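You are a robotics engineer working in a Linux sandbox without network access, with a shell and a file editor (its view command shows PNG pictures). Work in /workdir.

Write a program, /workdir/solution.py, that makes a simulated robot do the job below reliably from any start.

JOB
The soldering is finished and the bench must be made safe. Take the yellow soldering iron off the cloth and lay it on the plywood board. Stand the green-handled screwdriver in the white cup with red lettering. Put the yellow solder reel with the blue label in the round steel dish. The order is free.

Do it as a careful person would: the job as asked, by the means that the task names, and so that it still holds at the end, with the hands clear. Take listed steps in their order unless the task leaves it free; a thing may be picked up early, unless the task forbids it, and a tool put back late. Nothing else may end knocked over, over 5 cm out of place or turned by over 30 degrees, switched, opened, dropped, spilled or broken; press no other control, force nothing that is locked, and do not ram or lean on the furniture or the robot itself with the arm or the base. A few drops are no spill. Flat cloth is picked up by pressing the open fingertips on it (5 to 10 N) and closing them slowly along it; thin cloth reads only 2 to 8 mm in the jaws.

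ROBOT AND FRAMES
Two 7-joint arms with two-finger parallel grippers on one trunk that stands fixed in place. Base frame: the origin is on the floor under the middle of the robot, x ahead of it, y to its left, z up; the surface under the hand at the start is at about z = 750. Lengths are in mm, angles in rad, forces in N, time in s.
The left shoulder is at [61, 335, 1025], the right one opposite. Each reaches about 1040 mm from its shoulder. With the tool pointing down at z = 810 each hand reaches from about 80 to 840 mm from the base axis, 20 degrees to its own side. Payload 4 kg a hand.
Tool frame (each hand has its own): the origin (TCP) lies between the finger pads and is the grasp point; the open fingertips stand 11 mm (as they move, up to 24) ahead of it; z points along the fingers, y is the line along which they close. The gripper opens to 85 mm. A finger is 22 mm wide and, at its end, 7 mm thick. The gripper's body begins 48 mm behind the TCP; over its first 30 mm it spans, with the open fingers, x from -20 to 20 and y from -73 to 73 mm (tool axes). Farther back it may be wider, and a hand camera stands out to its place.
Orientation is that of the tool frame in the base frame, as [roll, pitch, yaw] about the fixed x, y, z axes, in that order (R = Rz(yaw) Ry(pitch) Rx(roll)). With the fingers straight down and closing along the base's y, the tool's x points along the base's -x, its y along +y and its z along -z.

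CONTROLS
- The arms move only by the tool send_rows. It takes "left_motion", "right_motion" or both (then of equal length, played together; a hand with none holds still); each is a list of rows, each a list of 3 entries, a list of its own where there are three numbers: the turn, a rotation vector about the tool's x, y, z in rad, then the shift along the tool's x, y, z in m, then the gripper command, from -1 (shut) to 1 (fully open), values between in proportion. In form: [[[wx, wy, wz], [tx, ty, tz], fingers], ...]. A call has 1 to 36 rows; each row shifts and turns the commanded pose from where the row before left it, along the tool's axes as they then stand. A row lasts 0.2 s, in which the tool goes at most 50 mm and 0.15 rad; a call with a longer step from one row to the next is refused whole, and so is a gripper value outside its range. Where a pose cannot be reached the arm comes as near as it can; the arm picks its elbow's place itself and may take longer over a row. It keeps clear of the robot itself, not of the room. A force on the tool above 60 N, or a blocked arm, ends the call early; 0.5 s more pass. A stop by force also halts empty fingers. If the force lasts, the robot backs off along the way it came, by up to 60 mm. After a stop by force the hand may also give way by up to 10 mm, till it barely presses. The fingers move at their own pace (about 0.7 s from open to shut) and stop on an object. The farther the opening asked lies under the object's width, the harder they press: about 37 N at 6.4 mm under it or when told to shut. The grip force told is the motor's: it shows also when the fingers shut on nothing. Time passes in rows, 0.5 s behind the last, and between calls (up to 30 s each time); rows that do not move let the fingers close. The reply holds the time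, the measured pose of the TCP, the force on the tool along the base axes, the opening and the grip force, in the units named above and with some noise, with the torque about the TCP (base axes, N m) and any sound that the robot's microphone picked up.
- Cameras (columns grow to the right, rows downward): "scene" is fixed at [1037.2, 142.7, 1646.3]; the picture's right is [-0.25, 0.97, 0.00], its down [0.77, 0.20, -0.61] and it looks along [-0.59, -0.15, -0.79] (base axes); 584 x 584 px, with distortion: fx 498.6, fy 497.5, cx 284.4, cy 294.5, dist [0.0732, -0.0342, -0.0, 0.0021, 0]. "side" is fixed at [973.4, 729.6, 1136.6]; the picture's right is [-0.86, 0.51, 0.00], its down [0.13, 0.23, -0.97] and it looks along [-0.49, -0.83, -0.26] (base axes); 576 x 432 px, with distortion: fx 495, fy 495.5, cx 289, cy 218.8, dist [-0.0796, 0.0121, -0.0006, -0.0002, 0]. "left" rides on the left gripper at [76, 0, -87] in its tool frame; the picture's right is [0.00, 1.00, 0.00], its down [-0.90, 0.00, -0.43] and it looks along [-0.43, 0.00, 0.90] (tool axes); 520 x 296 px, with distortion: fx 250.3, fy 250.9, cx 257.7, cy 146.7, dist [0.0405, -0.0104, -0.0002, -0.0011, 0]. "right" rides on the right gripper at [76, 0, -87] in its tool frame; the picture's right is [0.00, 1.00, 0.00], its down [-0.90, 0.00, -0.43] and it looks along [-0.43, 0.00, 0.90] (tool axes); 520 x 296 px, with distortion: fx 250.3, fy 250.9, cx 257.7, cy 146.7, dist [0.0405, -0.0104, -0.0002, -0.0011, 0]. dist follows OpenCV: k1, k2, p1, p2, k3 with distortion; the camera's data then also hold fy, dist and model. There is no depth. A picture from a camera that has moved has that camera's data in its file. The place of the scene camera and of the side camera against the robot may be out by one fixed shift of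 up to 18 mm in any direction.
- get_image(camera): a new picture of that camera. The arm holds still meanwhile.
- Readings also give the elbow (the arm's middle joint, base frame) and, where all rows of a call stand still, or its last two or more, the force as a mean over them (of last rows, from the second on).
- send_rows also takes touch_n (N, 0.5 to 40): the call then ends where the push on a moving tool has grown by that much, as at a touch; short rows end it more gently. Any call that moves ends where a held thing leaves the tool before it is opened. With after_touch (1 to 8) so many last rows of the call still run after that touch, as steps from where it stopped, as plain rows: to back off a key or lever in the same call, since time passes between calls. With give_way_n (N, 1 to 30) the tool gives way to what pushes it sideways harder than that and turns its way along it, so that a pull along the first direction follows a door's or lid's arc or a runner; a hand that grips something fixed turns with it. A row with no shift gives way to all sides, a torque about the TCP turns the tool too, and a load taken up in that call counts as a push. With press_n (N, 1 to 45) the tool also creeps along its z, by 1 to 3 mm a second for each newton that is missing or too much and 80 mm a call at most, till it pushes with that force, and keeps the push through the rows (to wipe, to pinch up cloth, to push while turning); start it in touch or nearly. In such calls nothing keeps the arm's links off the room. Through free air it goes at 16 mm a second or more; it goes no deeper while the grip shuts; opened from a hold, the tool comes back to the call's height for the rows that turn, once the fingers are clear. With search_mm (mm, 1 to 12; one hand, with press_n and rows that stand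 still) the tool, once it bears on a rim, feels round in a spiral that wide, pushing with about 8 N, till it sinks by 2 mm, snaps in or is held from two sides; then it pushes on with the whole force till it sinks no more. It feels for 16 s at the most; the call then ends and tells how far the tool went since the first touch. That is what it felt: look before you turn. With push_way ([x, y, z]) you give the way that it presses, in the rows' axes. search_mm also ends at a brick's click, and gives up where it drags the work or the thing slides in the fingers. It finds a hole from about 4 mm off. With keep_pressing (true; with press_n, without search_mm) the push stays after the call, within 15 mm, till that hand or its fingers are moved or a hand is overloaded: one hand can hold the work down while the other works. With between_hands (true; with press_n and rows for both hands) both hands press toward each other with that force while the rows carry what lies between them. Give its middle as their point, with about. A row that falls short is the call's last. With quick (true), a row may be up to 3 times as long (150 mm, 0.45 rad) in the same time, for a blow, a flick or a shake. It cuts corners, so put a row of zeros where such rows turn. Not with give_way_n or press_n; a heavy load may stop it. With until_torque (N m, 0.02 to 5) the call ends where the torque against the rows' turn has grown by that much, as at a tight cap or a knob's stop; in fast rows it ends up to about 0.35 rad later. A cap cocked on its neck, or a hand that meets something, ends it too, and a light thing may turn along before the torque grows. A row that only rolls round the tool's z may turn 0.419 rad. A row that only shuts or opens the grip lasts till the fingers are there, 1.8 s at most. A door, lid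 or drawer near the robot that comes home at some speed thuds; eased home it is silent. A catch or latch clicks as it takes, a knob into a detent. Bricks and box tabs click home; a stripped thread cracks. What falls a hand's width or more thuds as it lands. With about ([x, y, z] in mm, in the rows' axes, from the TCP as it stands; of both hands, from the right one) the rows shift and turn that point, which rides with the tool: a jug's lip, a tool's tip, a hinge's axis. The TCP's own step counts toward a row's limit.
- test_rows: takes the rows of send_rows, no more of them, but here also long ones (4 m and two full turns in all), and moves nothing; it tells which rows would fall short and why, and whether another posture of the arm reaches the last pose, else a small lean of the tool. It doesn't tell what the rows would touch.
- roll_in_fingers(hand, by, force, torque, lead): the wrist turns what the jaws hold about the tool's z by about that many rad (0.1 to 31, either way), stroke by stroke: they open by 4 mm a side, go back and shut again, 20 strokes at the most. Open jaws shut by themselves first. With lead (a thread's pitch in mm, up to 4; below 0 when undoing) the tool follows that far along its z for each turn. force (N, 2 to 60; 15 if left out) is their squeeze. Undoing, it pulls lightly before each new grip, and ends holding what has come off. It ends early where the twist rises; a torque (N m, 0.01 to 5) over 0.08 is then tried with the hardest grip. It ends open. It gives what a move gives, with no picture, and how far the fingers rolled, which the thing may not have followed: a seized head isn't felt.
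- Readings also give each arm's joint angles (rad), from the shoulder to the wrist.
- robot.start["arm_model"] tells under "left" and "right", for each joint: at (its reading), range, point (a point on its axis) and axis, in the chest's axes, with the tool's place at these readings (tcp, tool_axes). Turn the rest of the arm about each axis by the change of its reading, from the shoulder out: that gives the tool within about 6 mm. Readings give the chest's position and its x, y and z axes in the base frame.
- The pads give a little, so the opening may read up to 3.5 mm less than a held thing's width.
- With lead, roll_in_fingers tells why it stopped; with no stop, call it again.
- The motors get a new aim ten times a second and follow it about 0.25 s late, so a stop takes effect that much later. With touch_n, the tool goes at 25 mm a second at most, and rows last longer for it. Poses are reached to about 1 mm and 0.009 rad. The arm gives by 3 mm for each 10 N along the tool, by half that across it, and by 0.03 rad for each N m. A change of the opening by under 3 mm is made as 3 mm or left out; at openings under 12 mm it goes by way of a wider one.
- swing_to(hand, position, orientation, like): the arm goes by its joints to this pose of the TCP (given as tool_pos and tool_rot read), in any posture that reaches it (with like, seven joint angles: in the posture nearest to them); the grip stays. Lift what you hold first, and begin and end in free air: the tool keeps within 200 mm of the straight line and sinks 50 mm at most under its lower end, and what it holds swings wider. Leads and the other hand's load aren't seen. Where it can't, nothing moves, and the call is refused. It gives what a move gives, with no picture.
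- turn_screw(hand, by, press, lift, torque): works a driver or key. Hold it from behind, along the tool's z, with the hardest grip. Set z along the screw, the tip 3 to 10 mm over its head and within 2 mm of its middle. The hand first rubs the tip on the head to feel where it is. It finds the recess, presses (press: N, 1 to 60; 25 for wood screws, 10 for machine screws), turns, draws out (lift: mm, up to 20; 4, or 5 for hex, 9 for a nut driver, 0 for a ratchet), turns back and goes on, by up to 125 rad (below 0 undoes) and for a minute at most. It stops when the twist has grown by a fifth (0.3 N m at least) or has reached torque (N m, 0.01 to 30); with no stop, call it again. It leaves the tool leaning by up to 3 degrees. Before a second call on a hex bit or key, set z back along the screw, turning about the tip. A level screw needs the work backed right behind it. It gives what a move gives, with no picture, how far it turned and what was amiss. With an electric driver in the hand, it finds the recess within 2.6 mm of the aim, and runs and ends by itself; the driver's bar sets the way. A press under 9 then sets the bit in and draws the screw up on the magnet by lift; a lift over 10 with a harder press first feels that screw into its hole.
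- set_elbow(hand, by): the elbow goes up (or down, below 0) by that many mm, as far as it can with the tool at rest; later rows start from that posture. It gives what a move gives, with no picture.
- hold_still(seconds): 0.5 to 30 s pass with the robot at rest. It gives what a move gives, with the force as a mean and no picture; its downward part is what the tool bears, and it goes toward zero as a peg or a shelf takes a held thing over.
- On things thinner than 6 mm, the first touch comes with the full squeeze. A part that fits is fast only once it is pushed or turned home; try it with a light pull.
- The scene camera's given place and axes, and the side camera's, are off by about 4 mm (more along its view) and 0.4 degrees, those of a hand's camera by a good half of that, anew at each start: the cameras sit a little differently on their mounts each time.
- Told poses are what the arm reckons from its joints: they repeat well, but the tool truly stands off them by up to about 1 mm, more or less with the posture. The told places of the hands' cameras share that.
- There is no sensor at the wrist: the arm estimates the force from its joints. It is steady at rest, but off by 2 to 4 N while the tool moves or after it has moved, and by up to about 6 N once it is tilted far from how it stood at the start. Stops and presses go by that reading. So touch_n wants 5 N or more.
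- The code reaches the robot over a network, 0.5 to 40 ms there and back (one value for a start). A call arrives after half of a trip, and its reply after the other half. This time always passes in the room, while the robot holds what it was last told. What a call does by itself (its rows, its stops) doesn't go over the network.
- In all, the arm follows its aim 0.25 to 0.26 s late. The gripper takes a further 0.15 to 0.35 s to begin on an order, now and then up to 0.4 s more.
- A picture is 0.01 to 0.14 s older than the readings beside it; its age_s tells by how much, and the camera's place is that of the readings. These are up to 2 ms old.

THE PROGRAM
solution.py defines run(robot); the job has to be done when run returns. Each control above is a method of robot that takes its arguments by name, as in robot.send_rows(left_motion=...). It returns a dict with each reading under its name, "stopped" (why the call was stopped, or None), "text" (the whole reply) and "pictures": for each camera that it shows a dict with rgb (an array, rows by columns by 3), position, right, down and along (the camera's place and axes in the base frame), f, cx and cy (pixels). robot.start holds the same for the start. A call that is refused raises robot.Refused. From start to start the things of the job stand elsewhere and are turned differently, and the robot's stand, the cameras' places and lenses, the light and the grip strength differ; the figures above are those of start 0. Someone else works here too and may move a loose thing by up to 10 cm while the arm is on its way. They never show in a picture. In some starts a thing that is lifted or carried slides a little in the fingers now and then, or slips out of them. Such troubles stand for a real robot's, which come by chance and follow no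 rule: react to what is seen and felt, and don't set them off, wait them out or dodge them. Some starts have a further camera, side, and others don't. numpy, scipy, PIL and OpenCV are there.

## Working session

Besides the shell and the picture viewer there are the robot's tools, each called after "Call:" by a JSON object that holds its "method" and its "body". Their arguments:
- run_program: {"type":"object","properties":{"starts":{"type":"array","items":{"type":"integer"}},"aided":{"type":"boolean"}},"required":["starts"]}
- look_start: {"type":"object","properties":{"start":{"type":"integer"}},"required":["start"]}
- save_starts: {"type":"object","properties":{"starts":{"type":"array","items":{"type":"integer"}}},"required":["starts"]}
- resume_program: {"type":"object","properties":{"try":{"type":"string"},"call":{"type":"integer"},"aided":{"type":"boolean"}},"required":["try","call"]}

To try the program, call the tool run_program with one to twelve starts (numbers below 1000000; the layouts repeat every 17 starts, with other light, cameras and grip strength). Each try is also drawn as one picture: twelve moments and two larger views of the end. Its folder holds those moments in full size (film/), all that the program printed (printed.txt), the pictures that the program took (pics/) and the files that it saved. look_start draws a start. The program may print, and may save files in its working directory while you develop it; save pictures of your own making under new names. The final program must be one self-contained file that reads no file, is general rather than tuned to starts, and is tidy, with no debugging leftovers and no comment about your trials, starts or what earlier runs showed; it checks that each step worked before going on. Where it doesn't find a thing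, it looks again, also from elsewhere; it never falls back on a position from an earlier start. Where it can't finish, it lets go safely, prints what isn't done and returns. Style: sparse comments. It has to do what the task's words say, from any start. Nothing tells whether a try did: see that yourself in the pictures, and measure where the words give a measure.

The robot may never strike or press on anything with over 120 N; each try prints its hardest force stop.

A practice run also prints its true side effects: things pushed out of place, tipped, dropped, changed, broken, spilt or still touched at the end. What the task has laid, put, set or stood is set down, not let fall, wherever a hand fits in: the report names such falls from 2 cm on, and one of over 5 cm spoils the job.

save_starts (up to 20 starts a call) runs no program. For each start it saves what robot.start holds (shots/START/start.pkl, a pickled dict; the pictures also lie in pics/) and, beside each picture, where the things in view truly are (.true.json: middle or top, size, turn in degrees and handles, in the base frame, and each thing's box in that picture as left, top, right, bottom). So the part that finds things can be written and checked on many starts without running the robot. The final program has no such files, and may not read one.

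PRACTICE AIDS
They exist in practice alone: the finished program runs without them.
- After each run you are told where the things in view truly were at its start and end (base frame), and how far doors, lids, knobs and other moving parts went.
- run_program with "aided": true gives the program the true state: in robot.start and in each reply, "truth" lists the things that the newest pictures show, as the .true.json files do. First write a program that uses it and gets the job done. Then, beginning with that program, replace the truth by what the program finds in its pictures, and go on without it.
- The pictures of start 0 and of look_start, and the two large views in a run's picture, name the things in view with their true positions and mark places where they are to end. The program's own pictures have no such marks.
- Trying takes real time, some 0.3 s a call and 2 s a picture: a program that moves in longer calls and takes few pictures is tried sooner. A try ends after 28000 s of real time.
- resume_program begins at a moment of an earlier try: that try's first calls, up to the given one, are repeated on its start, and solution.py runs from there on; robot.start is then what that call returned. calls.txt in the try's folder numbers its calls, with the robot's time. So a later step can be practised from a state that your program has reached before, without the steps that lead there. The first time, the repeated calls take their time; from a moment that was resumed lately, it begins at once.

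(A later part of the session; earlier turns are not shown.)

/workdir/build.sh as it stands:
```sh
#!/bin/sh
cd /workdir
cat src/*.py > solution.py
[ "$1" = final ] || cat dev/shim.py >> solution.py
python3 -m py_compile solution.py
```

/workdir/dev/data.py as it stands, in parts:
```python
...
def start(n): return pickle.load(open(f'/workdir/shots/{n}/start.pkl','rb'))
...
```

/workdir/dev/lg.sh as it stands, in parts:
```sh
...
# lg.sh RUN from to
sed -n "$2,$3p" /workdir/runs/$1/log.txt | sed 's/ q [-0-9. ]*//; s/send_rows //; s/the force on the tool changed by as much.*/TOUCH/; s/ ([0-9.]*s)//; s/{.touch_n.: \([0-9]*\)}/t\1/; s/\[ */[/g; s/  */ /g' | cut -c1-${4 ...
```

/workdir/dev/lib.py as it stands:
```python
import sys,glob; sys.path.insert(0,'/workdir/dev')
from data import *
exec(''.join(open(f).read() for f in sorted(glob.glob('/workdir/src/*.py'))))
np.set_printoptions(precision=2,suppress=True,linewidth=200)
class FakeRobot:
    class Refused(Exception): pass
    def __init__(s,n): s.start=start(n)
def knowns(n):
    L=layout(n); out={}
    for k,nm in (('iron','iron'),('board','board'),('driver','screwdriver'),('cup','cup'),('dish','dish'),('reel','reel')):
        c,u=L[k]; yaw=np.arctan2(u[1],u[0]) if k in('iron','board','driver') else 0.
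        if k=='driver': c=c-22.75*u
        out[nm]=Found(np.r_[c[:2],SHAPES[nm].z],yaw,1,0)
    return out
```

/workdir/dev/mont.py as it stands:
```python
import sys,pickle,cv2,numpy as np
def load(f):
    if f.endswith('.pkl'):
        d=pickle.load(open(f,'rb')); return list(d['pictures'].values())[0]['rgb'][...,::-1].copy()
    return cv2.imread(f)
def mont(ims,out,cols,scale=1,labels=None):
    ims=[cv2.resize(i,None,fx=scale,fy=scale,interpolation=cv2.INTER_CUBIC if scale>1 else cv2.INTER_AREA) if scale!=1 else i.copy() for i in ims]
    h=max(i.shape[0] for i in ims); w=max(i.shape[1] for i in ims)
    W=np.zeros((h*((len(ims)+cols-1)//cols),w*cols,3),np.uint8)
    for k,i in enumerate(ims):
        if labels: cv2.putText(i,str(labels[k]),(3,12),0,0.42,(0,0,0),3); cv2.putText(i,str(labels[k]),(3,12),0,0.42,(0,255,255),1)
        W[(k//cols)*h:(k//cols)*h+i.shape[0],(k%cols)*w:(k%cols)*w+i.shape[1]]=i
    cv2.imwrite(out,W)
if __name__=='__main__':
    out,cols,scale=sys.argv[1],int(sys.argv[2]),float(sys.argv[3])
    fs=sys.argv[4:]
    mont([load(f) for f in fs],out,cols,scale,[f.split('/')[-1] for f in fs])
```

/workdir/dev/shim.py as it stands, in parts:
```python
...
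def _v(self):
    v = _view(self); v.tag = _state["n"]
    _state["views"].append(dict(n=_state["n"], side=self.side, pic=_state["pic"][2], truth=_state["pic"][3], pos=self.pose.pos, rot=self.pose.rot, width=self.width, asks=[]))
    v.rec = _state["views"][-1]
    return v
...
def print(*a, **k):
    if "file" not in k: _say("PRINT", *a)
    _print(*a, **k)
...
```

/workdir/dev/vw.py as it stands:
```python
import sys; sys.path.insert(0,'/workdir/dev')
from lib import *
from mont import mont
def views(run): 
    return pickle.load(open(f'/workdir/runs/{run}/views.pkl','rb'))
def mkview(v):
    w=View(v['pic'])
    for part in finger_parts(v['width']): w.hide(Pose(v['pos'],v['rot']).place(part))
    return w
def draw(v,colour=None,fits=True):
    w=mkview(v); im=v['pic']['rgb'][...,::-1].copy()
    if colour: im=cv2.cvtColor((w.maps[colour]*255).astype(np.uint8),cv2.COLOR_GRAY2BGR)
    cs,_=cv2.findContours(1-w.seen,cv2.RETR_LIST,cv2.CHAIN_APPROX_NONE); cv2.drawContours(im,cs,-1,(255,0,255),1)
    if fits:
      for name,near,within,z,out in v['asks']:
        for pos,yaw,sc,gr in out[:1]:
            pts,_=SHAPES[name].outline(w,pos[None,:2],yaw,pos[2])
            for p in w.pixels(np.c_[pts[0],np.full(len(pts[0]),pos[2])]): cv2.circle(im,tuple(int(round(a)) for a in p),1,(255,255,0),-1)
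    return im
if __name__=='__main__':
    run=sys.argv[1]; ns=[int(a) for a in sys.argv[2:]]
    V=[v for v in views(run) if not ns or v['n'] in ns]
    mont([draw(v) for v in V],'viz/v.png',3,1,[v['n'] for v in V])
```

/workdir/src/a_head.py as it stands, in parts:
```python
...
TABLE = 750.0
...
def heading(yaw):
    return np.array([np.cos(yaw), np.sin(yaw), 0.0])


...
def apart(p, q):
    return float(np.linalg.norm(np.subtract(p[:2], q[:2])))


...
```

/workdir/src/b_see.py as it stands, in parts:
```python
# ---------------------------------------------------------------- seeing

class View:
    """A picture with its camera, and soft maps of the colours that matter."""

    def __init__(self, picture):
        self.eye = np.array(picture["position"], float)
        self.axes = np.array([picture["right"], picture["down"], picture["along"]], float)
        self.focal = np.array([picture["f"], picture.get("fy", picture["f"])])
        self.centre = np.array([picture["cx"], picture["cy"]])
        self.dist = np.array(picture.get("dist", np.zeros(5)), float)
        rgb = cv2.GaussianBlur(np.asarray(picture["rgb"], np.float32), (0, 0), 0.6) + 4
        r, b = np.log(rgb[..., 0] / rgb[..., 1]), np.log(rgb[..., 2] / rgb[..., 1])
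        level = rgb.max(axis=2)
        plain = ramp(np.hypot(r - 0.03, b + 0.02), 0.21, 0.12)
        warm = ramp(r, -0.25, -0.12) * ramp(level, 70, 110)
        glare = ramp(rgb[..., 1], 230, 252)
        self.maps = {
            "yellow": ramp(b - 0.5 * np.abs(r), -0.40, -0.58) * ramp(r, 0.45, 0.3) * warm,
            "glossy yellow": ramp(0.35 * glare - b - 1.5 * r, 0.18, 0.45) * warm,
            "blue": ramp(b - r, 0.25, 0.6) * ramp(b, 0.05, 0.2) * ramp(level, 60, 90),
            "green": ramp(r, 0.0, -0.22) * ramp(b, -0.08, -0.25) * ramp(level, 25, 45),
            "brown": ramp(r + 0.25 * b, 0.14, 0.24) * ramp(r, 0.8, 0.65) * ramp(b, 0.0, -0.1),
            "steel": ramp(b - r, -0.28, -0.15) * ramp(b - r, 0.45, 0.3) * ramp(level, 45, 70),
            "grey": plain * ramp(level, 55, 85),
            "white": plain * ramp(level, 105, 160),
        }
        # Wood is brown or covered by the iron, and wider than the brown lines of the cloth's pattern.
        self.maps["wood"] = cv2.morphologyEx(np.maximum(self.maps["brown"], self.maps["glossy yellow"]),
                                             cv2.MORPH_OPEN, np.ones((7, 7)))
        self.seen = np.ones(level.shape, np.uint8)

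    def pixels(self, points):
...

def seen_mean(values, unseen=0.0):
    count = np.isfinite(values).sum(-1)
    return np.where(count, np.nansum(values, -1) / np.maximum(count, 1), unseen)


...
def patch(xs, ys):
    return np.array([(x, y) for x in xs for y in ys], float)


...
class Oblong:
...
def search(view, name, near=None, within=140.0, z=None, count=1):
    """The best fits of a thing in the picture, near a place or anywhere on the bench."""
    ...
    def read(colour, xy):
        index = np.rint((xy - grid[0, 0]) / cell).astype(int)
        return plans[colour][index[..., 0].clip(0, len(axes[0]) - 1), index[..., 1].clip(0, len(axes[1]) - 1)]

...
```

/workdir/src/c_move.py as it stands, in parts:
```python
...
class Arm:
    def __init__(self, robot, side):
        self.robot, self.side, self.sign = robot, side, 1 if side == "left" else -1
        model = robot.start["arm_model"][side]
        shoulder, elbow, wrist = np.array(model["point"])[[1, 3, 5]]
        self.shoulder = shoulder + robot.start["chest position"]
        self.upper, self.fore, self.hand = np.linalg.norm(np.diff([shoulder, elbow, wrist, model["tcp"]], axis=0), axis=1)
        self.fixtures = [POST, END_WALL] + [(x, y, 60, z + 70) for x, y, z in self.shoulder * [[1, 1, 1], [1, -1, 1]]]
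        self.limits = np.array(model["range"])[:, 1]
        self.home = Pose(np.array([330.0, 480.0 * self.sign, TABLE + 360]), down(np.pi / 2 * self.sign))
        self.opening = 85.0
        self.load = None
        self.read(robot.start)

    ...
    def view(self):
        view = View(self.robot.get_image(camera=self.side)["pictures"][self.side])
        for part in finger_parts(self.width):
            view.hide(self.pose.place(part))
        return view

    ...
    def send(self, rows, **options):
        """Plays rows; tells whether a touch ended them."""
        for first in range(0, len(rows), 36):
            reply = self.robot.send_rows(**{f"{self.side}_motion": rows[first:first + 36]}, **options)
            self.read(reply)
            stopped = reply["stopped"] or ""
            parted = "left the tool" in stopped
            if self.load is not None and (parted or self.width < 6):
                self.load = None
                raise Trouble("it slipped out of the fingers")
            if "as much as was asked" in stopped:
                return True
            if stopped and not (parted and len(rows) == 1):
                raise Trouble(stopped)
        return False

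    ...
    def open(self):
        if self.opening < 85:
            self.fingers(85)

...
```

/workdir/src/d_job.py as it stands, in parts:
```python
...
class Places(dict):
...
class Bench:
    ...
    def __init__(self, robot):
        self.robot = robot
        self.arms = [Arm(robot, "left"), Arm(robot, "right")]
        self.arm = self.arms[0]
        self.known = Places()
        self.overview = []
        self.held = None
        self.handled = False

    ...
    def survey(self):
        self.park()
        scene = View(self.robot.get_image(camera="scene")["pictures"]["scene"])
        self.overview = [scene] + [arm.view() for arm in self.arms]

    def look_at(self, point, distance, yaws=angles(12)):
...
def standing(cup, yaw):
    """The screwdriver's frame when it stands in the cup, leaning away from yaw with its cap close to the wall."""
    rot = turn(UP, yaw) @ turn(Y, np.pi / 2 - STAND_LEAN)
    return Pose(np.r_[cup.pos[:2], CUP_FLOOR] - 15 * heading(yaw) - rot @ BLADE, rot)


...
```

```bash
cd /workdir && grep "see [0-9a-z]* board" runs/019_start47/log.txt | head -9 | cut -c1-130; grep -n "TRUE.*cup\|TRUE iron" runs/019_start46/log.txt runs/019_start47/log.txt | cut -c1-150; tail -32 runs/019_start46/log.txt | head -24 | sed 's/ q [-0-9. ]*//; s/send_rows //; s/the force on the tool changed by as much.*/TOUCH/; s/ ([0-9.]*s)//; s/{.touch_n.: \([0-9]*\)}/t\1/; s/\[ */[/g; s/  */ /g' | cut -c1-130; grep -B7 "PRINT.*moved" runs/019_start41/log.txt | grep "see\|TRUE" | cut -c1-100
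```

```text
  20.7    see fixed board [618.4 604.6]@0 s0.45 g2.7 [278.6 531.9]@90 s0.45 g-0.8 [380.8 136.5]@89 s0.43 g-4.6 (4.2s)
  20.7    see 4 board [368.1 199.3]@89 s0.44 g-3.2 [366.6 133.3]@89 s0.41 g-3.0 [365.8  65.3]@89 s0.30 g-3.1 (0.5s)
  20.7    see 5 board [ 418.9 -197.3]@91 s0.41 g0.9 [ 419.7 -280.1]@91 s0.34 g2.0 [ 416.7 -133.3]@90 s0.31 g-1.7 (0.6s)
  28.3    see 9 board [353.2 114.9]@40 s0.30 g-1.0 (0.3s)
  32.4    see 11 board [684.4 611.3]@14 s0.18 g-0.3 (0.2s)
  35.8    see fixed board [278.5 531.6]@90 s0.46 g-0.7 [618.2 604.7]@0 s0.45 g2.7 [380.7 136.4]@89 s0.43 g-4.6 (5.5s)
  35.8    see 14 board [368.8 199.9]@88 s0.42 g-3.0 [366.7 133.3]@88 s0.40 g-3.0 [364.8  64.4]@88 s0.29 g-3.0 (0.7s)
  35.8    see 15 board [ 419.3 -197.3]@91 s0.42 g1.4 [ 419.6 -279.2]@91 s0.35 g2.4 [ 419.4 -133.4]@86 s0.34 g-0.6 (1.0s)
  46.1    see 17 board [349.4 116.2]@38 s0.30 g-1.4 (0.2s)
runs/019_start46/log.txt:4:  23.3 #3 TRUE iron[804, 165, 762]@90t1 board[644, 80, 761]@90t7 screwdriver[456, -134, 756]@70t2 cup[310, -101, 803]@-117t
runs/019_start46/log.txt:47:  84.3 #34 TRUE iron[640, 68, 777]@89t7
runs/019_start46/log.txt:269: 363.5 #195 TRUE screwdriver[285, -118, 808]@33t101 cup[307, -105, 803]@-116t0
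runs/019_start47/log.txt:4:  16.1 #3 TRUE iron[804, 165, 762]@90t1 board[644, 80, 761]@90t7 screwdriver[255, 131, 756]@124t2 cup[259, -21, 803]@-117t0
runs/019_start47/log.txt:84: 148.5 #71 TRUE iron[637, 70, 777]@95t7
runs/019_start47/log.txt:140: 208.7 #105 TRUE cup[304, -73, 803]@-118t0
runs/019_start47/log.txt:190: 281.9 #147 TRUE screwdriver[291, -61, 807]@-33t70 cup[304, -74, 803]@-118t0
 333.2 #179 left 3 t8 [475.7 -158.2 804.3] F [1.2 -0.8 -0.3] w 36.4
 337.5 #180 left 21 t6 [460.9 -167.3 776.5] F [1.9 -0.8 0.1] w 36.4stopped in row 19 (left hand): TOUCH
 338.7 #182 left 1 [461.1 -167.3 777.7] F [1.9 -0.2 1.8] w 14.4
 340.2 #183 left 5 [460.9 -166.8 811.9] F [1.7 -0.8 -1. ] w 14.4
 348.0 #184 left 36 [386.6 -72.6 974.8] F [0.6 -0.6 -0.4] w 14.4
 349.3 #185 left 4 [378.4 -61.6 983.6] F [1.4 -0.6 -1. ] w 14.4
 349.3 #186 TRUE screwdriver[367, -67, 935]@38t95
 349.3 inhand 186 droop 0 [25. 0.1 38.4] [29.9 -0.5 40.4]
 349.3 see 186 cup [301.4 -109.1]@0 s0.98 g2.0
 351.1 #187 left 5 [326.4 -95.8 969.1] F [1.5 -0.8 0.4] w 14.4
 351.1 #188 TRUE screwdriver[316, -102, 920]@35t95
 351.1 inhand 188 droop 1 [24.7 0.1 38.9] [30.4 0.2 40.4]
 351.1 see 188 cup [303.5 -108.1]@0 s1.00 g2.2
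 354.6 #189 left 14 t8 [294.3 -113.5 911.8] F [-0.1 -0.9 0.1] w 14.4
 354.6 #190 TRUE screwdriver[284, -118, 863]@39t96
 354.6 inhand 190 droop 6 [23.4 0.1 41.7] [30.1 -0.6 40. ]
 354.6 see 190 cup [302.5 -108.5]@0 s0.67 g2.7
 356.4 #191 left 6 t8 [293.8 -113.7 884.5] F [1.4 0.2 1.5] w 14.4
 360.2 #192 left 23 t6 [292.7 -113.9 858.6] F [0.3 -0.6 0.9] w 14.4stopped in row 16 (left hand): TOUCH
 361.4 #193 left 1 [292.7 -113.8 858.5] F [0.5 -0.5 0.7] w 20.9
 363.5 #194 left 8 [354.2 -79.1 929.6] F [1.6 -0.7 -0.2] w 20.9
 363.5 == -> stand_screwdriver 
 363.5 == screwdriver_is_in_cup
 363.5 #195 TRUE screwdriver[285, -118, 808]@33t101 cup[307, -105, 803]@-116t0
 103.0    see 43 reel [385.8 236.9]@0 s0.94 g-0.7 (0.0s)
 106.4 #45 TRUE reel[418, 242, 763]@-127t0
 106.4    see 45 reel [428.2 236.7]@0 s0.94 g-0.7 (0.0s)
```

```bash
cd /workdir && cat > dev/scn.py <<'E'
import sys; sys.path.insert(0,'/workdir/dev')
from vw import *
def scene(run):
    f=sorted(glob.glob(f'/workdir/runs/{run}/pics/*_scene.png'))[1]; j=json.load(open(f[:-3]+'json')); j['rgb']=cv2.imread(f)[...,::-1]; return j
E
python3 - <<'E'
import sys; sys.path.insert(0,'dev')
from scn import *
p=scene('019_start47'); w=View(p); b=knowns(47)['board']
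g=lambda m: cv2.cvtColor((m*255).astype(np.uint8),cv2.COLOR_GRAY2BGR)
mont([p['rgb'][...,::-1].copy(),g(w.maps['brown']),g(w.maps['wood'])],'viz/v.png',3,0.8)
def stats(p,b):
    w=View(p); px=w.pixels(np.c_[b.pos[:2]+patch((-35,0,35),(-100,-70,70,100)),np.full(12,766)]).round().astype(int)
    c=cv2.GaussianBlur(p['rgb'].astype(np.float32),(0,0),1.5)[px[:,1],px[:,0]]+4
    return np.median(np.c_[np.log(c[:,0]/c[:,1]),np.log(c[:,2]/c[:,1]),c.max(1)],0)
print(stats(p,b))
S=np.array([stats(start(n)['pictures']['scene'],knowns(n)['board']) for n in range(37)]); print(S.min(0),np.median(S,0),S.max(0)); print(np.sort(S[:,0]))
E
```

```text
[  0.67  -0.46 174.27]
[  0.37  -0.37 113.34] [  0.45  -0.31 147.1 ] [  0.49  -0.21 175.79]
[0.37 0.37 0.39 0.39 0.41 0.41 0.42 0.42 0.42 0.42 0.42 0.42 0.42 0.43 0.43 0.43 0.43 0.44 0.45 0.45 0.45 0.46 0.46 0.46 0.46 0.46 0.47 0.47 0.47 0.47 0.47 0.48 0.48 0.48 0.48 0.49 0.49]
```

View /workdir/viz/v.png

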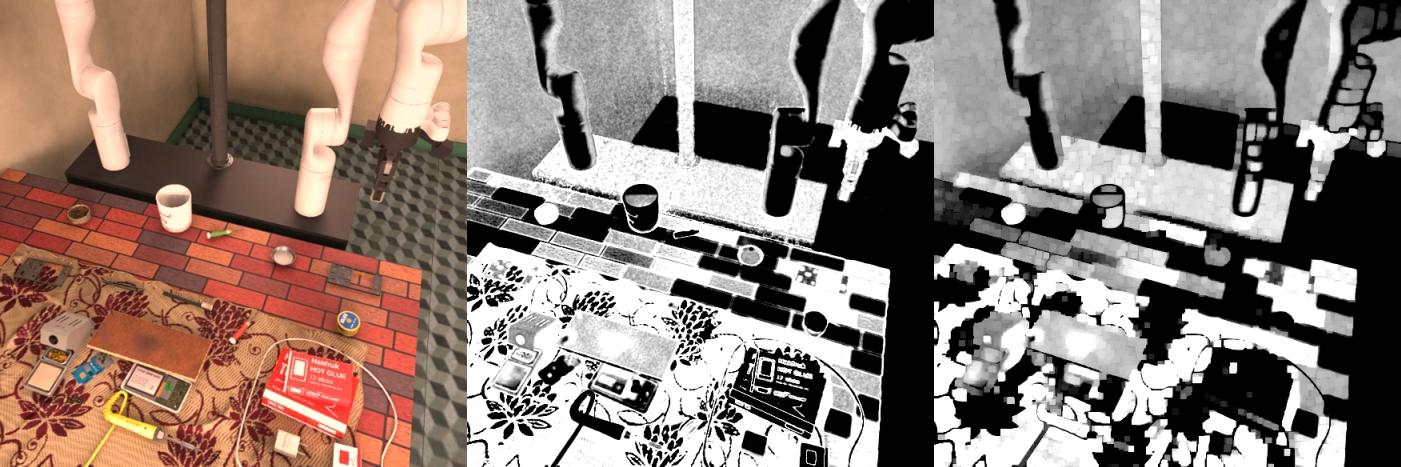

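Call:
{"method": "save_starts", "body": {"starts": [100,101,102,103,104,105,106,107,108,109,110,111,112,113,114,115,116,117,118,119]}}

```text
shots/100: start.pkl, pics/000_scene.true.json, pics/000_right.true.json, pics/000_left.true.json, pics/000_side.true.json
shots/101: start.pkl, pics/000_scene.true.json, pics/000_right.true.json, pics/000_left.true.json, pics/000_side.true.json
shots/102: start.pkl, pics/000_scene.true.json, pics/000_right.true.json, pics/000_left.true.json, pics/000_side.true.json
shots/103: start.pkl, pics/000_scene.true.json, pics/000_right.true.json, pics/000_left.true.json, pics/000_side.true.json
shots/104: start.pkl, pics/000_scene.true.json, pics/000_right.true.json, pics/000_left.true.json, pics/000_side.true.json
shots/105: start.pkl, pics/000_scene.true.json, pics/000_right.true.json, pics/000_left.true.json, pics/000_side.true.json
shots/106: start.pkl, pics/000_scene.true.json, pics/000_right.true.json, pics/000_left.true.json, pics/000_side.true.json
shots/107: start.pkl, pics/000_scene.true.json, pics/000_right.true.json, pics/000_left.true.json, pics/000_side.true.json
shots/108: start.pkl, pics/000_scene.true.json, pics/000_right.true.json, pics/000_left.true.json, pics/000_side.true.json
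shots/109: start.pkl, pics/000_scene.true.json, pics/000_right.true.json, pics/000_left.true.json, pics/000_side.true.json
shots/110: start.pkl, pics/000_scene.true.json, pics/000_right.true.json, pics/000_left.true.json, pics/000_side.true.json
shots/111: start.pkl, pics/000_scene.true.json, pics/000_right.true.json, pics/000_left.true.json, pics/000_side.true.json
shots/112: start.pkl, pics/000_scene.true.json, pics/000_right.true.json, pics/000_left.true.json, pics/000_side.true.json
shots/113: start.pkl, pics/000_scene.true.json, pics/000_right.true.json, pics/000_left.true.json, pics/000_side.true.json
shots/114: start.pkl, pics/000_scene.true.json, pics/000_right.true.json, pics/000_left.true.json, pics/000_side.true.json
shots/115: start.pkl, pics/000_scene.true.json, pics/000_right.true.json, pics/000_left.true.json, pics/000_side.true.json
shots/116: start.pkl, pics/000_scene.true.json, pics/000_right.true.json, pics/000_left.true.json, pics/000_side.true.json
shots/117: start.pkl, pics/000_scene.true.json, pics/000_right.true.json, pics/000_left.true.json, pics/000_side.true.json
shots/118: start.pkl, pics/000_scene.true.json, pics/000_right.true.json, pics/000_left.true.json, pics/000_side.true.json
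shots/119: start.pkl, pics/000_scene.true.json, pics/000_right.true.json, pics/000_left.true.json, pics/000_side.true.json
```

Call:
{"method": "save_starts", "body": {"starts": [120,121,122,123,124,125,126,127,128,129,130,131,132,133,134,135,136,137,138,139]}}

```text
shots/120: start.pkl, pics/000_scene.true.json, pics/000_right.true.json, pics/000_left.true.json, pics/000_side.true.json
shots/121: start.pkl, pics/000_scene.true.json, pics/000_right.true.json, pics/000_left.true.json, pics/000_side.true.json
shots/122: start.pkl, pics/000_scene.true.json, pics/000_right.true.json, pics/000_left.true.json, pics/000_side.true.json
shots/123: start.pkl, pics/000_scene.true.json, pics/000_right.true.json, pics/000_left.true.json, pics/000_side.true.json
shots/124: start.pkl, pics/000_scene.true.json, pics/000_right.true.json, pics/000_left.true.json, pics/000_side.true.json
shots/125: start.pkl, pics/000_scene.true.json, pics/000_right.true.json, pics/000_left.true.json, pics/000_side.true.json
shots/126: start.pkl, pics/000_scene.true.json, pics/000_right.true.json, pics/000_left.true.json, pics/000_side.true.json
shots/127: start.pkl, pics/000_scene.true.json, pics/000_right.true.json, pics/000_left.true.json, pics/000_side.true.json
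shots/128: start.pkl, pics/000_scene.true.json, pics/000_right.true.json, pics/000_left.true.json, pics/000_side.true.json
shots/129: start.pkl, pics/000_scene.true.json, pics/000_right.true.json, pics/000_left.true.json, pics/000_side.true.json
shots/130: start.pkl, pics/000_scene.true.json, pics/000_right.true.json, pics/000_left.true.json, pics/000_side.true.json
shots/131: start.pkl, pics/000_scene.true.json, pics/000_right.true.json, pics/000_left.true.json, pics/000_side.true.json
shots/132: start.pkl, pics/000_scene.true.json, pics/000_right.true.json, pics/000_left.true.json, pics/000_side.true.json
shots/133: start.pkl, pics/000_scene.true.json, pics/000_right.true.json, pics/000_left.true.json, pics/000_side.true.json
shots/134: start.pkl, pics/000_scene.true.json, pics/000_right.true.json, pics/000_left.true.json, pics/000_side.true.json
shots/135: start.pkl, pics/000_scene.true.json, pics/000_right.true.json, pics/000_left.true.json, pics/000_side.true.json
shots/136: start.pkl, pics/000_scene.true.json, pics/000_right.true.json, pics/000_left.true.json, pics/000_side.true.json
shots/137: start.pkl, pics/000_scene.true.json, pics/000_right.true.json, pics/000_left.true.json, pics/000_side.true.json
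shots/138: start.pkl, pics/000_scene.true.json, pics/000_right.true.json, pics/000_left.true.json, pics/000_side.true.json
shots/139: start.pkl, pics/000_scene.true.json, pics/000_right.true.json, pics/000_left.true.json, pics/000_side.true.json
```

Call:
{"method": "save_starts", "body": {"starts": [140,141,142,143,144,145,146,147,148,149,150,151,152,153,154,155,156,157,158,47]}}

```text
shots/140: start.pkl, pics/000_scene.true.json, pics/000_right.true.json, pics/000_left.true.json, pics/000_side.true.json
shots/141: start.pkl, pics/000_scene.true.json, pics/000_right.true.json, pics/000_left.true.json, pics/000_side.true.json
shots/142: start.pkl, pics/000_scene.true.json, pics/000_right.true.json, pics/000_left.true.json, pics/000_side.true.json
shots/143: start.pkl, pics/000_scene.true.json, pics/000_right.true.json, pics/000_left.true.json, pics/000_side.true.json
shots/144: start.pkl, pics/000_scene.true.json, pics/000_right.true.json, pics/000_left.true.json, pics/000_side.true.json
shots/145: start.pkl, pics/000_scene.true.json, pics/000_right.true.json, pics/000_left.true.json, pics/000_side.true.json
shots/146: start.pkl, pics/000_scene.true.json, pics/000_right.true.json, pics/000_left.true.json, pics/000_side.true.json
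shots/147: start.pkl, pics/000_scene.true.json, pics/000_right.true.json, pics/000_left.true.json, pics/000_side.true.json
shots/148: start.pkl, pics/000_scene.true.json, pics/000_right.true.json, pics/000_left.true.json, pics/000_side.true.json
shots/149: start.pkl, pics/000_scene.true.json, pics/000_right.true.json, pics/000_left.true.json, pics/000_side.true.json
shots/150: start.pkl, pics/000_scene.true.json, pics/000_right.true.json, pics/000_left.true.json, pics/000_side.true.json
shots/151: start.pkl, pics/000_scene.true.json, pics/000_right.true.json, pics/000_left.true.json, pics/000_side.true.json
shots/152: start.pkl, pics/000_scene.true.json, pics/000_right.true.json, pics/000_left.true.json, pics/000_side.true.json
shots/153: start.pkl, pics/000_scene.true.json, pics/000_right.true.json, pics/000_left.true.json, pics/000_side.true.json
shots/154: start.pkl, pics/000_scene.true.json, pics/000_right.true.json, pics/000_left.true.json, pics/000_side.true.json
shots/155: start.pkl, pics/000_scene.true.json, pics/000_right.true.json, pics/000_left.true.json, pics/000_side.true.json
shots/156: start.pkl, pics/000_scene.true.json, pics/000_right.true.json, pics/000_left.true.json, pics/000_side.true.json
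shots/157: start.pkl, pics/000_scene.true.json, pics/000_right.true.json, pics/000_left.true.json, pics/000_side.true.json
shots/158: start.pkl, pics/000_scene.true.json, pics/000_right.true.json, pics/000_left.true.json, pics/000_side.true.json
shots/47: start.pkl, pics/000_scene.true.json, pics/000_right.true.json, pics/000_left.true.json, pics/000_side.true.json
```

```bash
cd /workdir && cat > dev/cast.py <<'E'
import sys; sys.path.insert(0,'/workdir/dev')
from vw import *
ALL=sorted(int(os.path.basename(d)) for d in glob.glob('/workdir/shots/*'))
def at(p,pts):
    w=View(p); px=w.pixels(pts).round().astype(int); h,wd=p['rgb'].shape[:2]
    px=px[(px[:,0]>1)&(px[:,0]<wd-2)&(px[:,1]>1)&(px[:,1]<h-2)]
    if len(px)<4: return np.full(3,np.nan)
    c=cv2.GaussianBlur(p['rgb'].astype(np.float32),(0,0),1.5)[px[:,1],px[:,0]]+4
    return np.median(np.c_[np.log(c[:,0]/c[:,1]),np.log(c[:,2]/c[:,1]),c.max(1)],0)
def boardc(p,n):
    b=knowns(n)['board']; return at(p,np.c_[b.pos[:2]+patch((-35,0,35),(-100,-70,70,100)),np.full(12,766)])
E
python3 - <<'E'
import sys; sys.path.insert(0,'dev')
from cast import *
for cam in ('scene','side','left','right'):
    S=np.array([(n,*boardc(start(n)['pictures'][cam],n)) for n in ALL if cam in start(n)['pictures']]); S=S[np.isfinite(S[:,1])]
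    m=np.median(S[:,1:],0); d=np.hypot(S[:,1]-m[0],S[:,2]-m[1]); i=np.argsort(-d)[:7]
    print(cam,len(S),'median',m,'level',S[:,3].min(),S[:,3].max(),[(int(S[k,0]),round(S[k,1]-m[0],2),round(S[k,2]-m[1],2)) for k in i])
mont([cv2.resize(start(47)['pictures'][c]['rgb'][...,::-1],None,fx=s,fy=s,interpolation=cv2.INTER_AREA) for c,s in (('scene',.4),('side',.55),('left',.7),('right',.7)) if c in start(47)['pictures']],'viz/v.png',4)
E
```

```text
scene 97 median [  0.44  -0.31 145.17] level 112.87516784667969 184.16937255859375 [(47, np.float64(0.23), np.float64(-0.14)), (157, np.float64(-0.1), np.float64(0.09)), (149, np.float64(-0.1), np.float64(0.08)), (23, np.float64(-0.06), np.float64(0.1)), (155, np.float64(-0.06), np.float64(0.1)), (12, np.float64(-0.05), np.float64(0.1)), (102, np.float64(0.09), np.float64(-0.06))]
side 97 median [  0.43  -0.3  136.07] level 105.57887268066406 196.06719970703125 [(5, np.float64(-0.16), np.float64(0.09)), (128, np.float64(-0.08), np.float64(0.12)), (145, np.float64(0.11), np.float64(-0.07)), (107, np.float64(-0.1), np.float64(0.06)), (11, np.float64(-0.09), np.float64(0.06)), (1, np.float64(0.04), np.float64(-0.09)), (19, np.float64(-0.06), np.float64(0.07))]
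left 97 median [  0.43  -0.3  152.85] level 117.26158142089844 211.99002075195312 [(136, np.float64(-0.21), np.float64(0.19)), (147, np.float64(0.08), np.float64(-0.11)), (12, np.float64(-0.02), np.float64(0.12)), (115, np.float64(0.07), np.float64(-0.08)), (146, np.float64(-0.03), np.float64(0.1)), (156, np.float64(-0.07), np.float64(0.08)), (10, np.float64(-0.07), np.float64(0.06))]
right 96 median [  0.43  -0.3  151.03] level 121.1002197265625 199.222412109375 [(34, np.float64(-0.14), np.float64(0.1)), (117, np.float64(-0.1), np.float64(0.07)), (148, np.float64(-0.09), np.float64(0.08)), (133, np.float64(-0.09), np.float64(0.06)), (1, np.float64(0.08), np.float64(-0.08)), (33, np.float64(0.1), np.float64(-0.05)), (147, np.float64(0.03), np.float64(-0.09))]
```

View /workdir/viz/v.png

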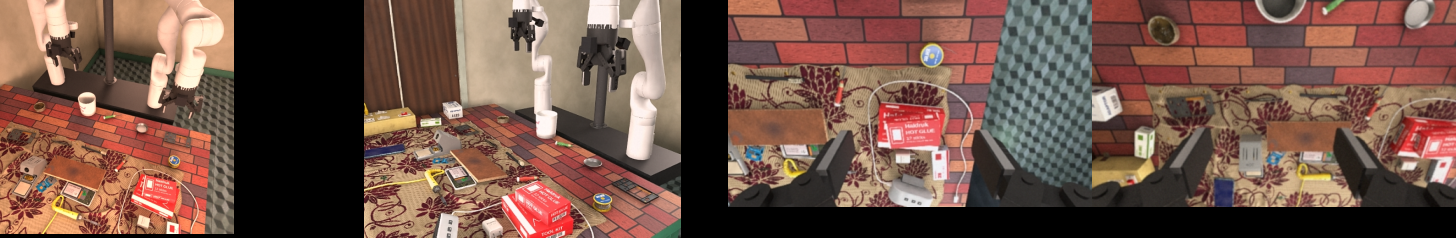

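```bash
cd /workdir && python3 - <<'E'
import sys; sys.path.insert(0,'dev')
from cast import *
def cloth(p,q=50,it=3):
    w=View(p); pts=np.c_[patch(np.arange(560,901,6),np.arange(-450,351,6))]; pts=np.c_[pts,np.full(len(pts),750.)]
    rgb=cv2.GaussianBlur(p['rgb'].astype(np.float32),(0,0),0.6)+4
    c=cv2.remap(rgb,w.pixels(pts[None]).astype(np.float32),None,cv2.INTER_LINEAR,borderValue=(np.nan,)*3)[0]
    c=c[np.isfinite(c[:,0])]; n=len(c)
    c=c[c[:,1]>np.percentile(c[:,1],q)]
    ch=np.log(c[:,[0,2]]/c[:,[1]]); m=np.median(ch,0)
    for _ in range(it): m=ch[np.linalg.norm(ch-m,axis=1)<0.1].mean(0)
    return m,n
for it in (0,3):
  for cam in ('scene','left','right'):
    R=[]
    for n in ALL:
        p=start(n)['pictures'][cam]; m,k=cloth(p,50,it); R.append((n,*m,*boardc(p,n)[:2],k))
    R=np.array(R); R=R[np.isfinite(R[:,3])]
    res=R[:,3:5]-R[:,1:3]; res0=res-np.median(res,0)
    print(it,cam,'cloth',np.median(R[:,1:3],0).round(3).tolist(),'board sd',R[:,3:5].std(0).round(3).tolist(),'resid sd',res.std(0).round(3).tolist(),'max',np.abs(res0).max(0).round(3).tolist(),'min n',R[:,5].min())
E
```

```text
0 scene cloth [0.148, -0.214] board sd [0.04, 0.041] resid sd [0.01, 0.015] max [0.042, 0.067] min n 4913.0
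0 left cloth [0.143, -0.192] board sd [0.036, 0.042] resid sd [0.024, 0.026] max [0.182, 0.142] min n 4175.0
0 right cloth [0.149, -0.202] board sd [0.04, 0.04] resid sd [0.027, 0.024] max [0.151, 0.094] min n 6734.0
3 scene cloth [0.158, -0.224] board sd [0.04, 0.041] resid sd [0.01, 0.014] max [0.043, 0.061] min n 4913.0
3 left cloth [0.157, -0.207] board sd [0.036, 0.042] resid sd [0.023, 0.022] max [0.178, 0.133] min n 4175.0
3 right cloth [0.159, -0.213] board sd [0.04, 0.04] resid sd [0.027, 0.024] max [0.15, 0.099] min n 6734.0
```

```bash
cd /workdir && cat >> dev/cast.py <<'E'
def cloth(p,q=50):
    w=View(p); pts=np.c_[patch(np.arange(560,901,6),np.arange(-450,351,6))]; pts=np.c_[pts,np.full(len(pts),750.)]
    rgb=cv2.GaussianBlur(p['rgb'].astype(np.float32),(0,0),0.6)+4
    c=cv2.remap(rgb,w.pixels(pts[None]).astype(np.float32),None,cv2.INTER_LINEAR,borderValue=(np.nan,)*3)[0]
    c=c[np.isfinite(c[:,0])]; c=c[c[:,1]>np.percentile(c[:,1],q)]
    return np.median(np.log(c[:,[0,2]]/c[:,[1]]),0)-[0.147,-0.203]
E
python3 - <<'E'
import sys; sys.path.insert(0,'dev')
from cast import *
for cam in ('scene','side','left','right'):
    R=np.array([(n,*cloth(start(n)['pictures'][cam]),*(boardc(start(n)['pictures'][cam],n)[:2]-[.43,-.3])) for n in ALL])
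    f=lambda k:f'{int(R[k,0])}: cloth {R[k,1]:.2f},{R[k,2]:.2f} board {R[k,3]:.2f},{R[k,4]:.2f}'
    print(cam,'|',' | '.join(f(k) for k in np.argsort(-np.hypot(R[:,1],R[:,2]))[:3]),'\n   resid:',' | '.join(f(k) for k in np.argsort(-np.nan_to_num(np.hypot(R[:,1]-R[:,3],R[:,2]-R[:,4])))[:3]))
E
```

```text
scene | 47: cloth 0.22,-0.14 board 0.24,-0.16 | 157: cloth -0.10,0.08 board -0.08,0.08 | 149: cloth -0.10,0.07 board -0.09,0.06 
   resid: 23: cloth -0.01,0.03 board -0.04,0.09 | 152: cloth 0.02,-0.01 board 0.05,-0.03 | 133: cloth -0.01,0.00 board 0.02,-0.02
side | 5: cloth -0.15,0.08 board -0.16,0.09 | 107: cloth -0.10,0.08 board -0.10,0.06 | 11: cloth -0.08,0.08 board -0.09,0.07 
   resid: 13: cloth 0.01,0.05 board -0.07,0.05 | 128: cloth -0.04,0.07 board -0.08,0.12 | 102: cloth 0.05,0.03 board 0.06,-0.03
left | 156: cloth -0.08,0.09 board -0.06,0.07 | 116: cloth -0.06,0.08 board -0.03,0.03 | 12: cloth -0.01,0.09 board -0.02,0.12 
   resid: 136: cloth -0.04,0.06 board -0.21,0.18 | 10: cloth 0.01,-0.03 board -0.07,0.06 | 22: cloth -0.04,0.06 board -0.01,0.00
right | 33: cloth 0.10,-0.06 board 0.09,-0.04 | 100: cloth 0.10,-0.06 board 0.00,0.01 | 149: cloth -0.09,0.06 board nan,nan 
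   resid: 34: cloth 0.01,0.01 board -0.14,0.10 | 100: cloth 0.10,-0.06 board 0.00,0.01 | 104: cloth 0.04,-0.01 board -0.02,0.06
```

```bash
cd /workdir && python3 - <<'E'
def sub(p,a,b):
    s=open(p).read(); assert s.count(a)==1,(p,a,s.count(a)); open(p,'w').write(s.replace(a,b))
b='src/b_see.py'
sub(b,'''# ---------------------------------------------------------------- seeing

''','''# ---------------------------------------------------------------- seeing

CLOTH_TINT = np.array([1.158, 1.0, 0.816])


''')
sub(b,'def __init__(self, picture):','def __init__(self, picture, gains=1.0):')
sub(b,'''        rgb = cv2.GaussianBlur(np.asarray(picture["rgb"], np.float32), (0, 0), 0.6) + 4
''','''        raw = np.asarray(picture["rgb"], float)
        rgb = np.where(raw > 250, np.maximum(raw * gains, raw[..., 1:2]), raw * gains).clip(0, 255)
        self.rgb = rgb = cv2.GaussianBlur(rgb.astype(np.float32), (0, 0), 0.6) + 4
''')
sub(b,'''def seen_mean(''','''class Camera:
    """Takes pictures, with a white balance that gives the cloth's pale ground its proper tint."""

    def __init__(self, robot, name):
        self.robot, self.name, self.gains = robot, name, np.ones(3)
        view = View(robot.start["pictures"][name])
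        spots = np.array([[(x, y, TABLE) for y in range(-450, 351, 6)] for x in range(560, 901, 6)])
        cloth = cv2.remap(view.rgb, view.pixels(spots).astype(np.float32), None, cv2.INTER_LINEAR)
        cloth = cloth[cloth[..., 1] > 4]
        if len(cloth) > 1000:
            pale = cloth[cloth[:, 1] > np.median(cloth[:, 1])]
            self.gains = (CLOTH_TINT / np.median(pale / pale[:, 1:2], axis=0)).clip(0.7, 1.4)

    def view(self):
        return View(self.robot.get_image(camera=self.name)["pictures"][self.name], self.gains)


def seen_mean(''')
c='src/c_move.py'
sub(c,'''        view = View(self.robot.get_image(camera=self.side)["pictures"][self.side])
''','''        view = self.camera.view()
''')
sub(c,'''        self.opening = 85.0
''','''        self.camera = Camera(robot, side)
        self.opening = 85.0
''')
d='src/d_job.py'
sub(d,'''        scene = View(self.robot.get_image(camera="scene")["pictures"]["scene"])
        self.overview = [scene] + [arm.view() for arm in self.arms]
''','''        self.overview = [self.scene.view()] + [arm.view() for arm in self.arms]
''')
sub(d,'''        self.known = Places()
''','''        self.scene = Camera(robot, "scene")
        self.known = Places()
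''')
sub(d,'CUP_FLOOR] - 15 * heading(yaw)','CUP_FLOOR] - 14 * heading(yaw)')
sub('dev/shim.py','width=self.width, asks=[]','width=self.width, gains=self.camera.gains, asks=[]')
sub('dev/vw.py',"w=View(v['pic'])","w=View(v['pic'],v.get('gains',1.0))")
E
./build.sh; cat > dev/ev_scene.py <<'E'
import sys,time; sys.path.insert(0,'dev')
from cast import *
for k in sys.argv[1].split(','):
    good=[];bad=[]
    for n in ALL:
        K=knowns(n); R=FakeRobot(n); w=View(R.start['pictures']['scene'],Camera(R,'scene').gains)
        fs=search(w,k,count=3)
        i=[j for j,f in enumerate(fs) if apart(f.pos,K[k].pos)<45]
        if i and i[0]==0: good.append(round(fs[0].score,2))
        else: bad.append((n,i,[round(f.score,2) for f in fs]))
    print(k,'good',len(good),'min',sorted(good)[:4],'BAD',bad,flush=True)
E
(python3 dev/ev_scene.py board,reel > /tmp/a.txt & python3 dev/ev_scene.py iron,cup,dish,screwdriver > /tmp/b.txt; wait); cat /tmp/a.txt /tmp/b.txt
```

```text
board good 97 min [0.54, 0.65, 0.69, 0.77] BAD []
reel good 78 min [0.28, 0.28, 0.31, 0.31] BAD [(0, [1], [0.27, 0.23, 0.15]), (8, [1], [0.25, 0.16]), (10, [], [0.25, 0.24]), (19, [], [0.25, 0.16]), (28, [], [0.34, 0.26]), (31, [], [0.25]), (103, [1], [0.25, 0.16]), (108, [], [0.26, 0.21]), (115, [2], [0.22, 0.21, 0.21]), (116, [1], [0.27, 0.16, 0.13]), (119, [], [0.26]), (122, [2], [0.28, 0.26, 0.25]), (124, [1], [0.25, 0.12]), (125, [], [0.25]), (131, [1], [0.28, 0.26]), (141, [1], [0.27, 0.26]), (147, [2], [0.27, 0.25, 0.19]), (149, [], [0.24, 0.18, 0.14]), (153, [2], [0.27, 0.26, 0.19])]
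iron good 96 min [0.47, 0.48, 0.5, 0.5] BAD [(109, [1], [0.39, 0.28, 0.24])]
cup good 96 min [0.54, 0.55, 0.56, 0.57] BAD [(23, [1], [0.71, 0.63, 0.43])]
dish good 94 min [0.5, 0.54, 0.56, 0.6] BAD [(2, [1], [0.69, 0.63, 0.41]), (10, [2], [0.62, 0.52, 0.47]), (129, [1], [0.59, 0.5, 0.45])]
screwdriver good 94 min [0.65, 0.67, 0.67, 0.67] BAD [(4, [1], [0.65, 0.57, 0.4]), (7, [], [0.54, 0.37, 0.36]), (24, [], [0.4, 0.36, 0.22])]
```

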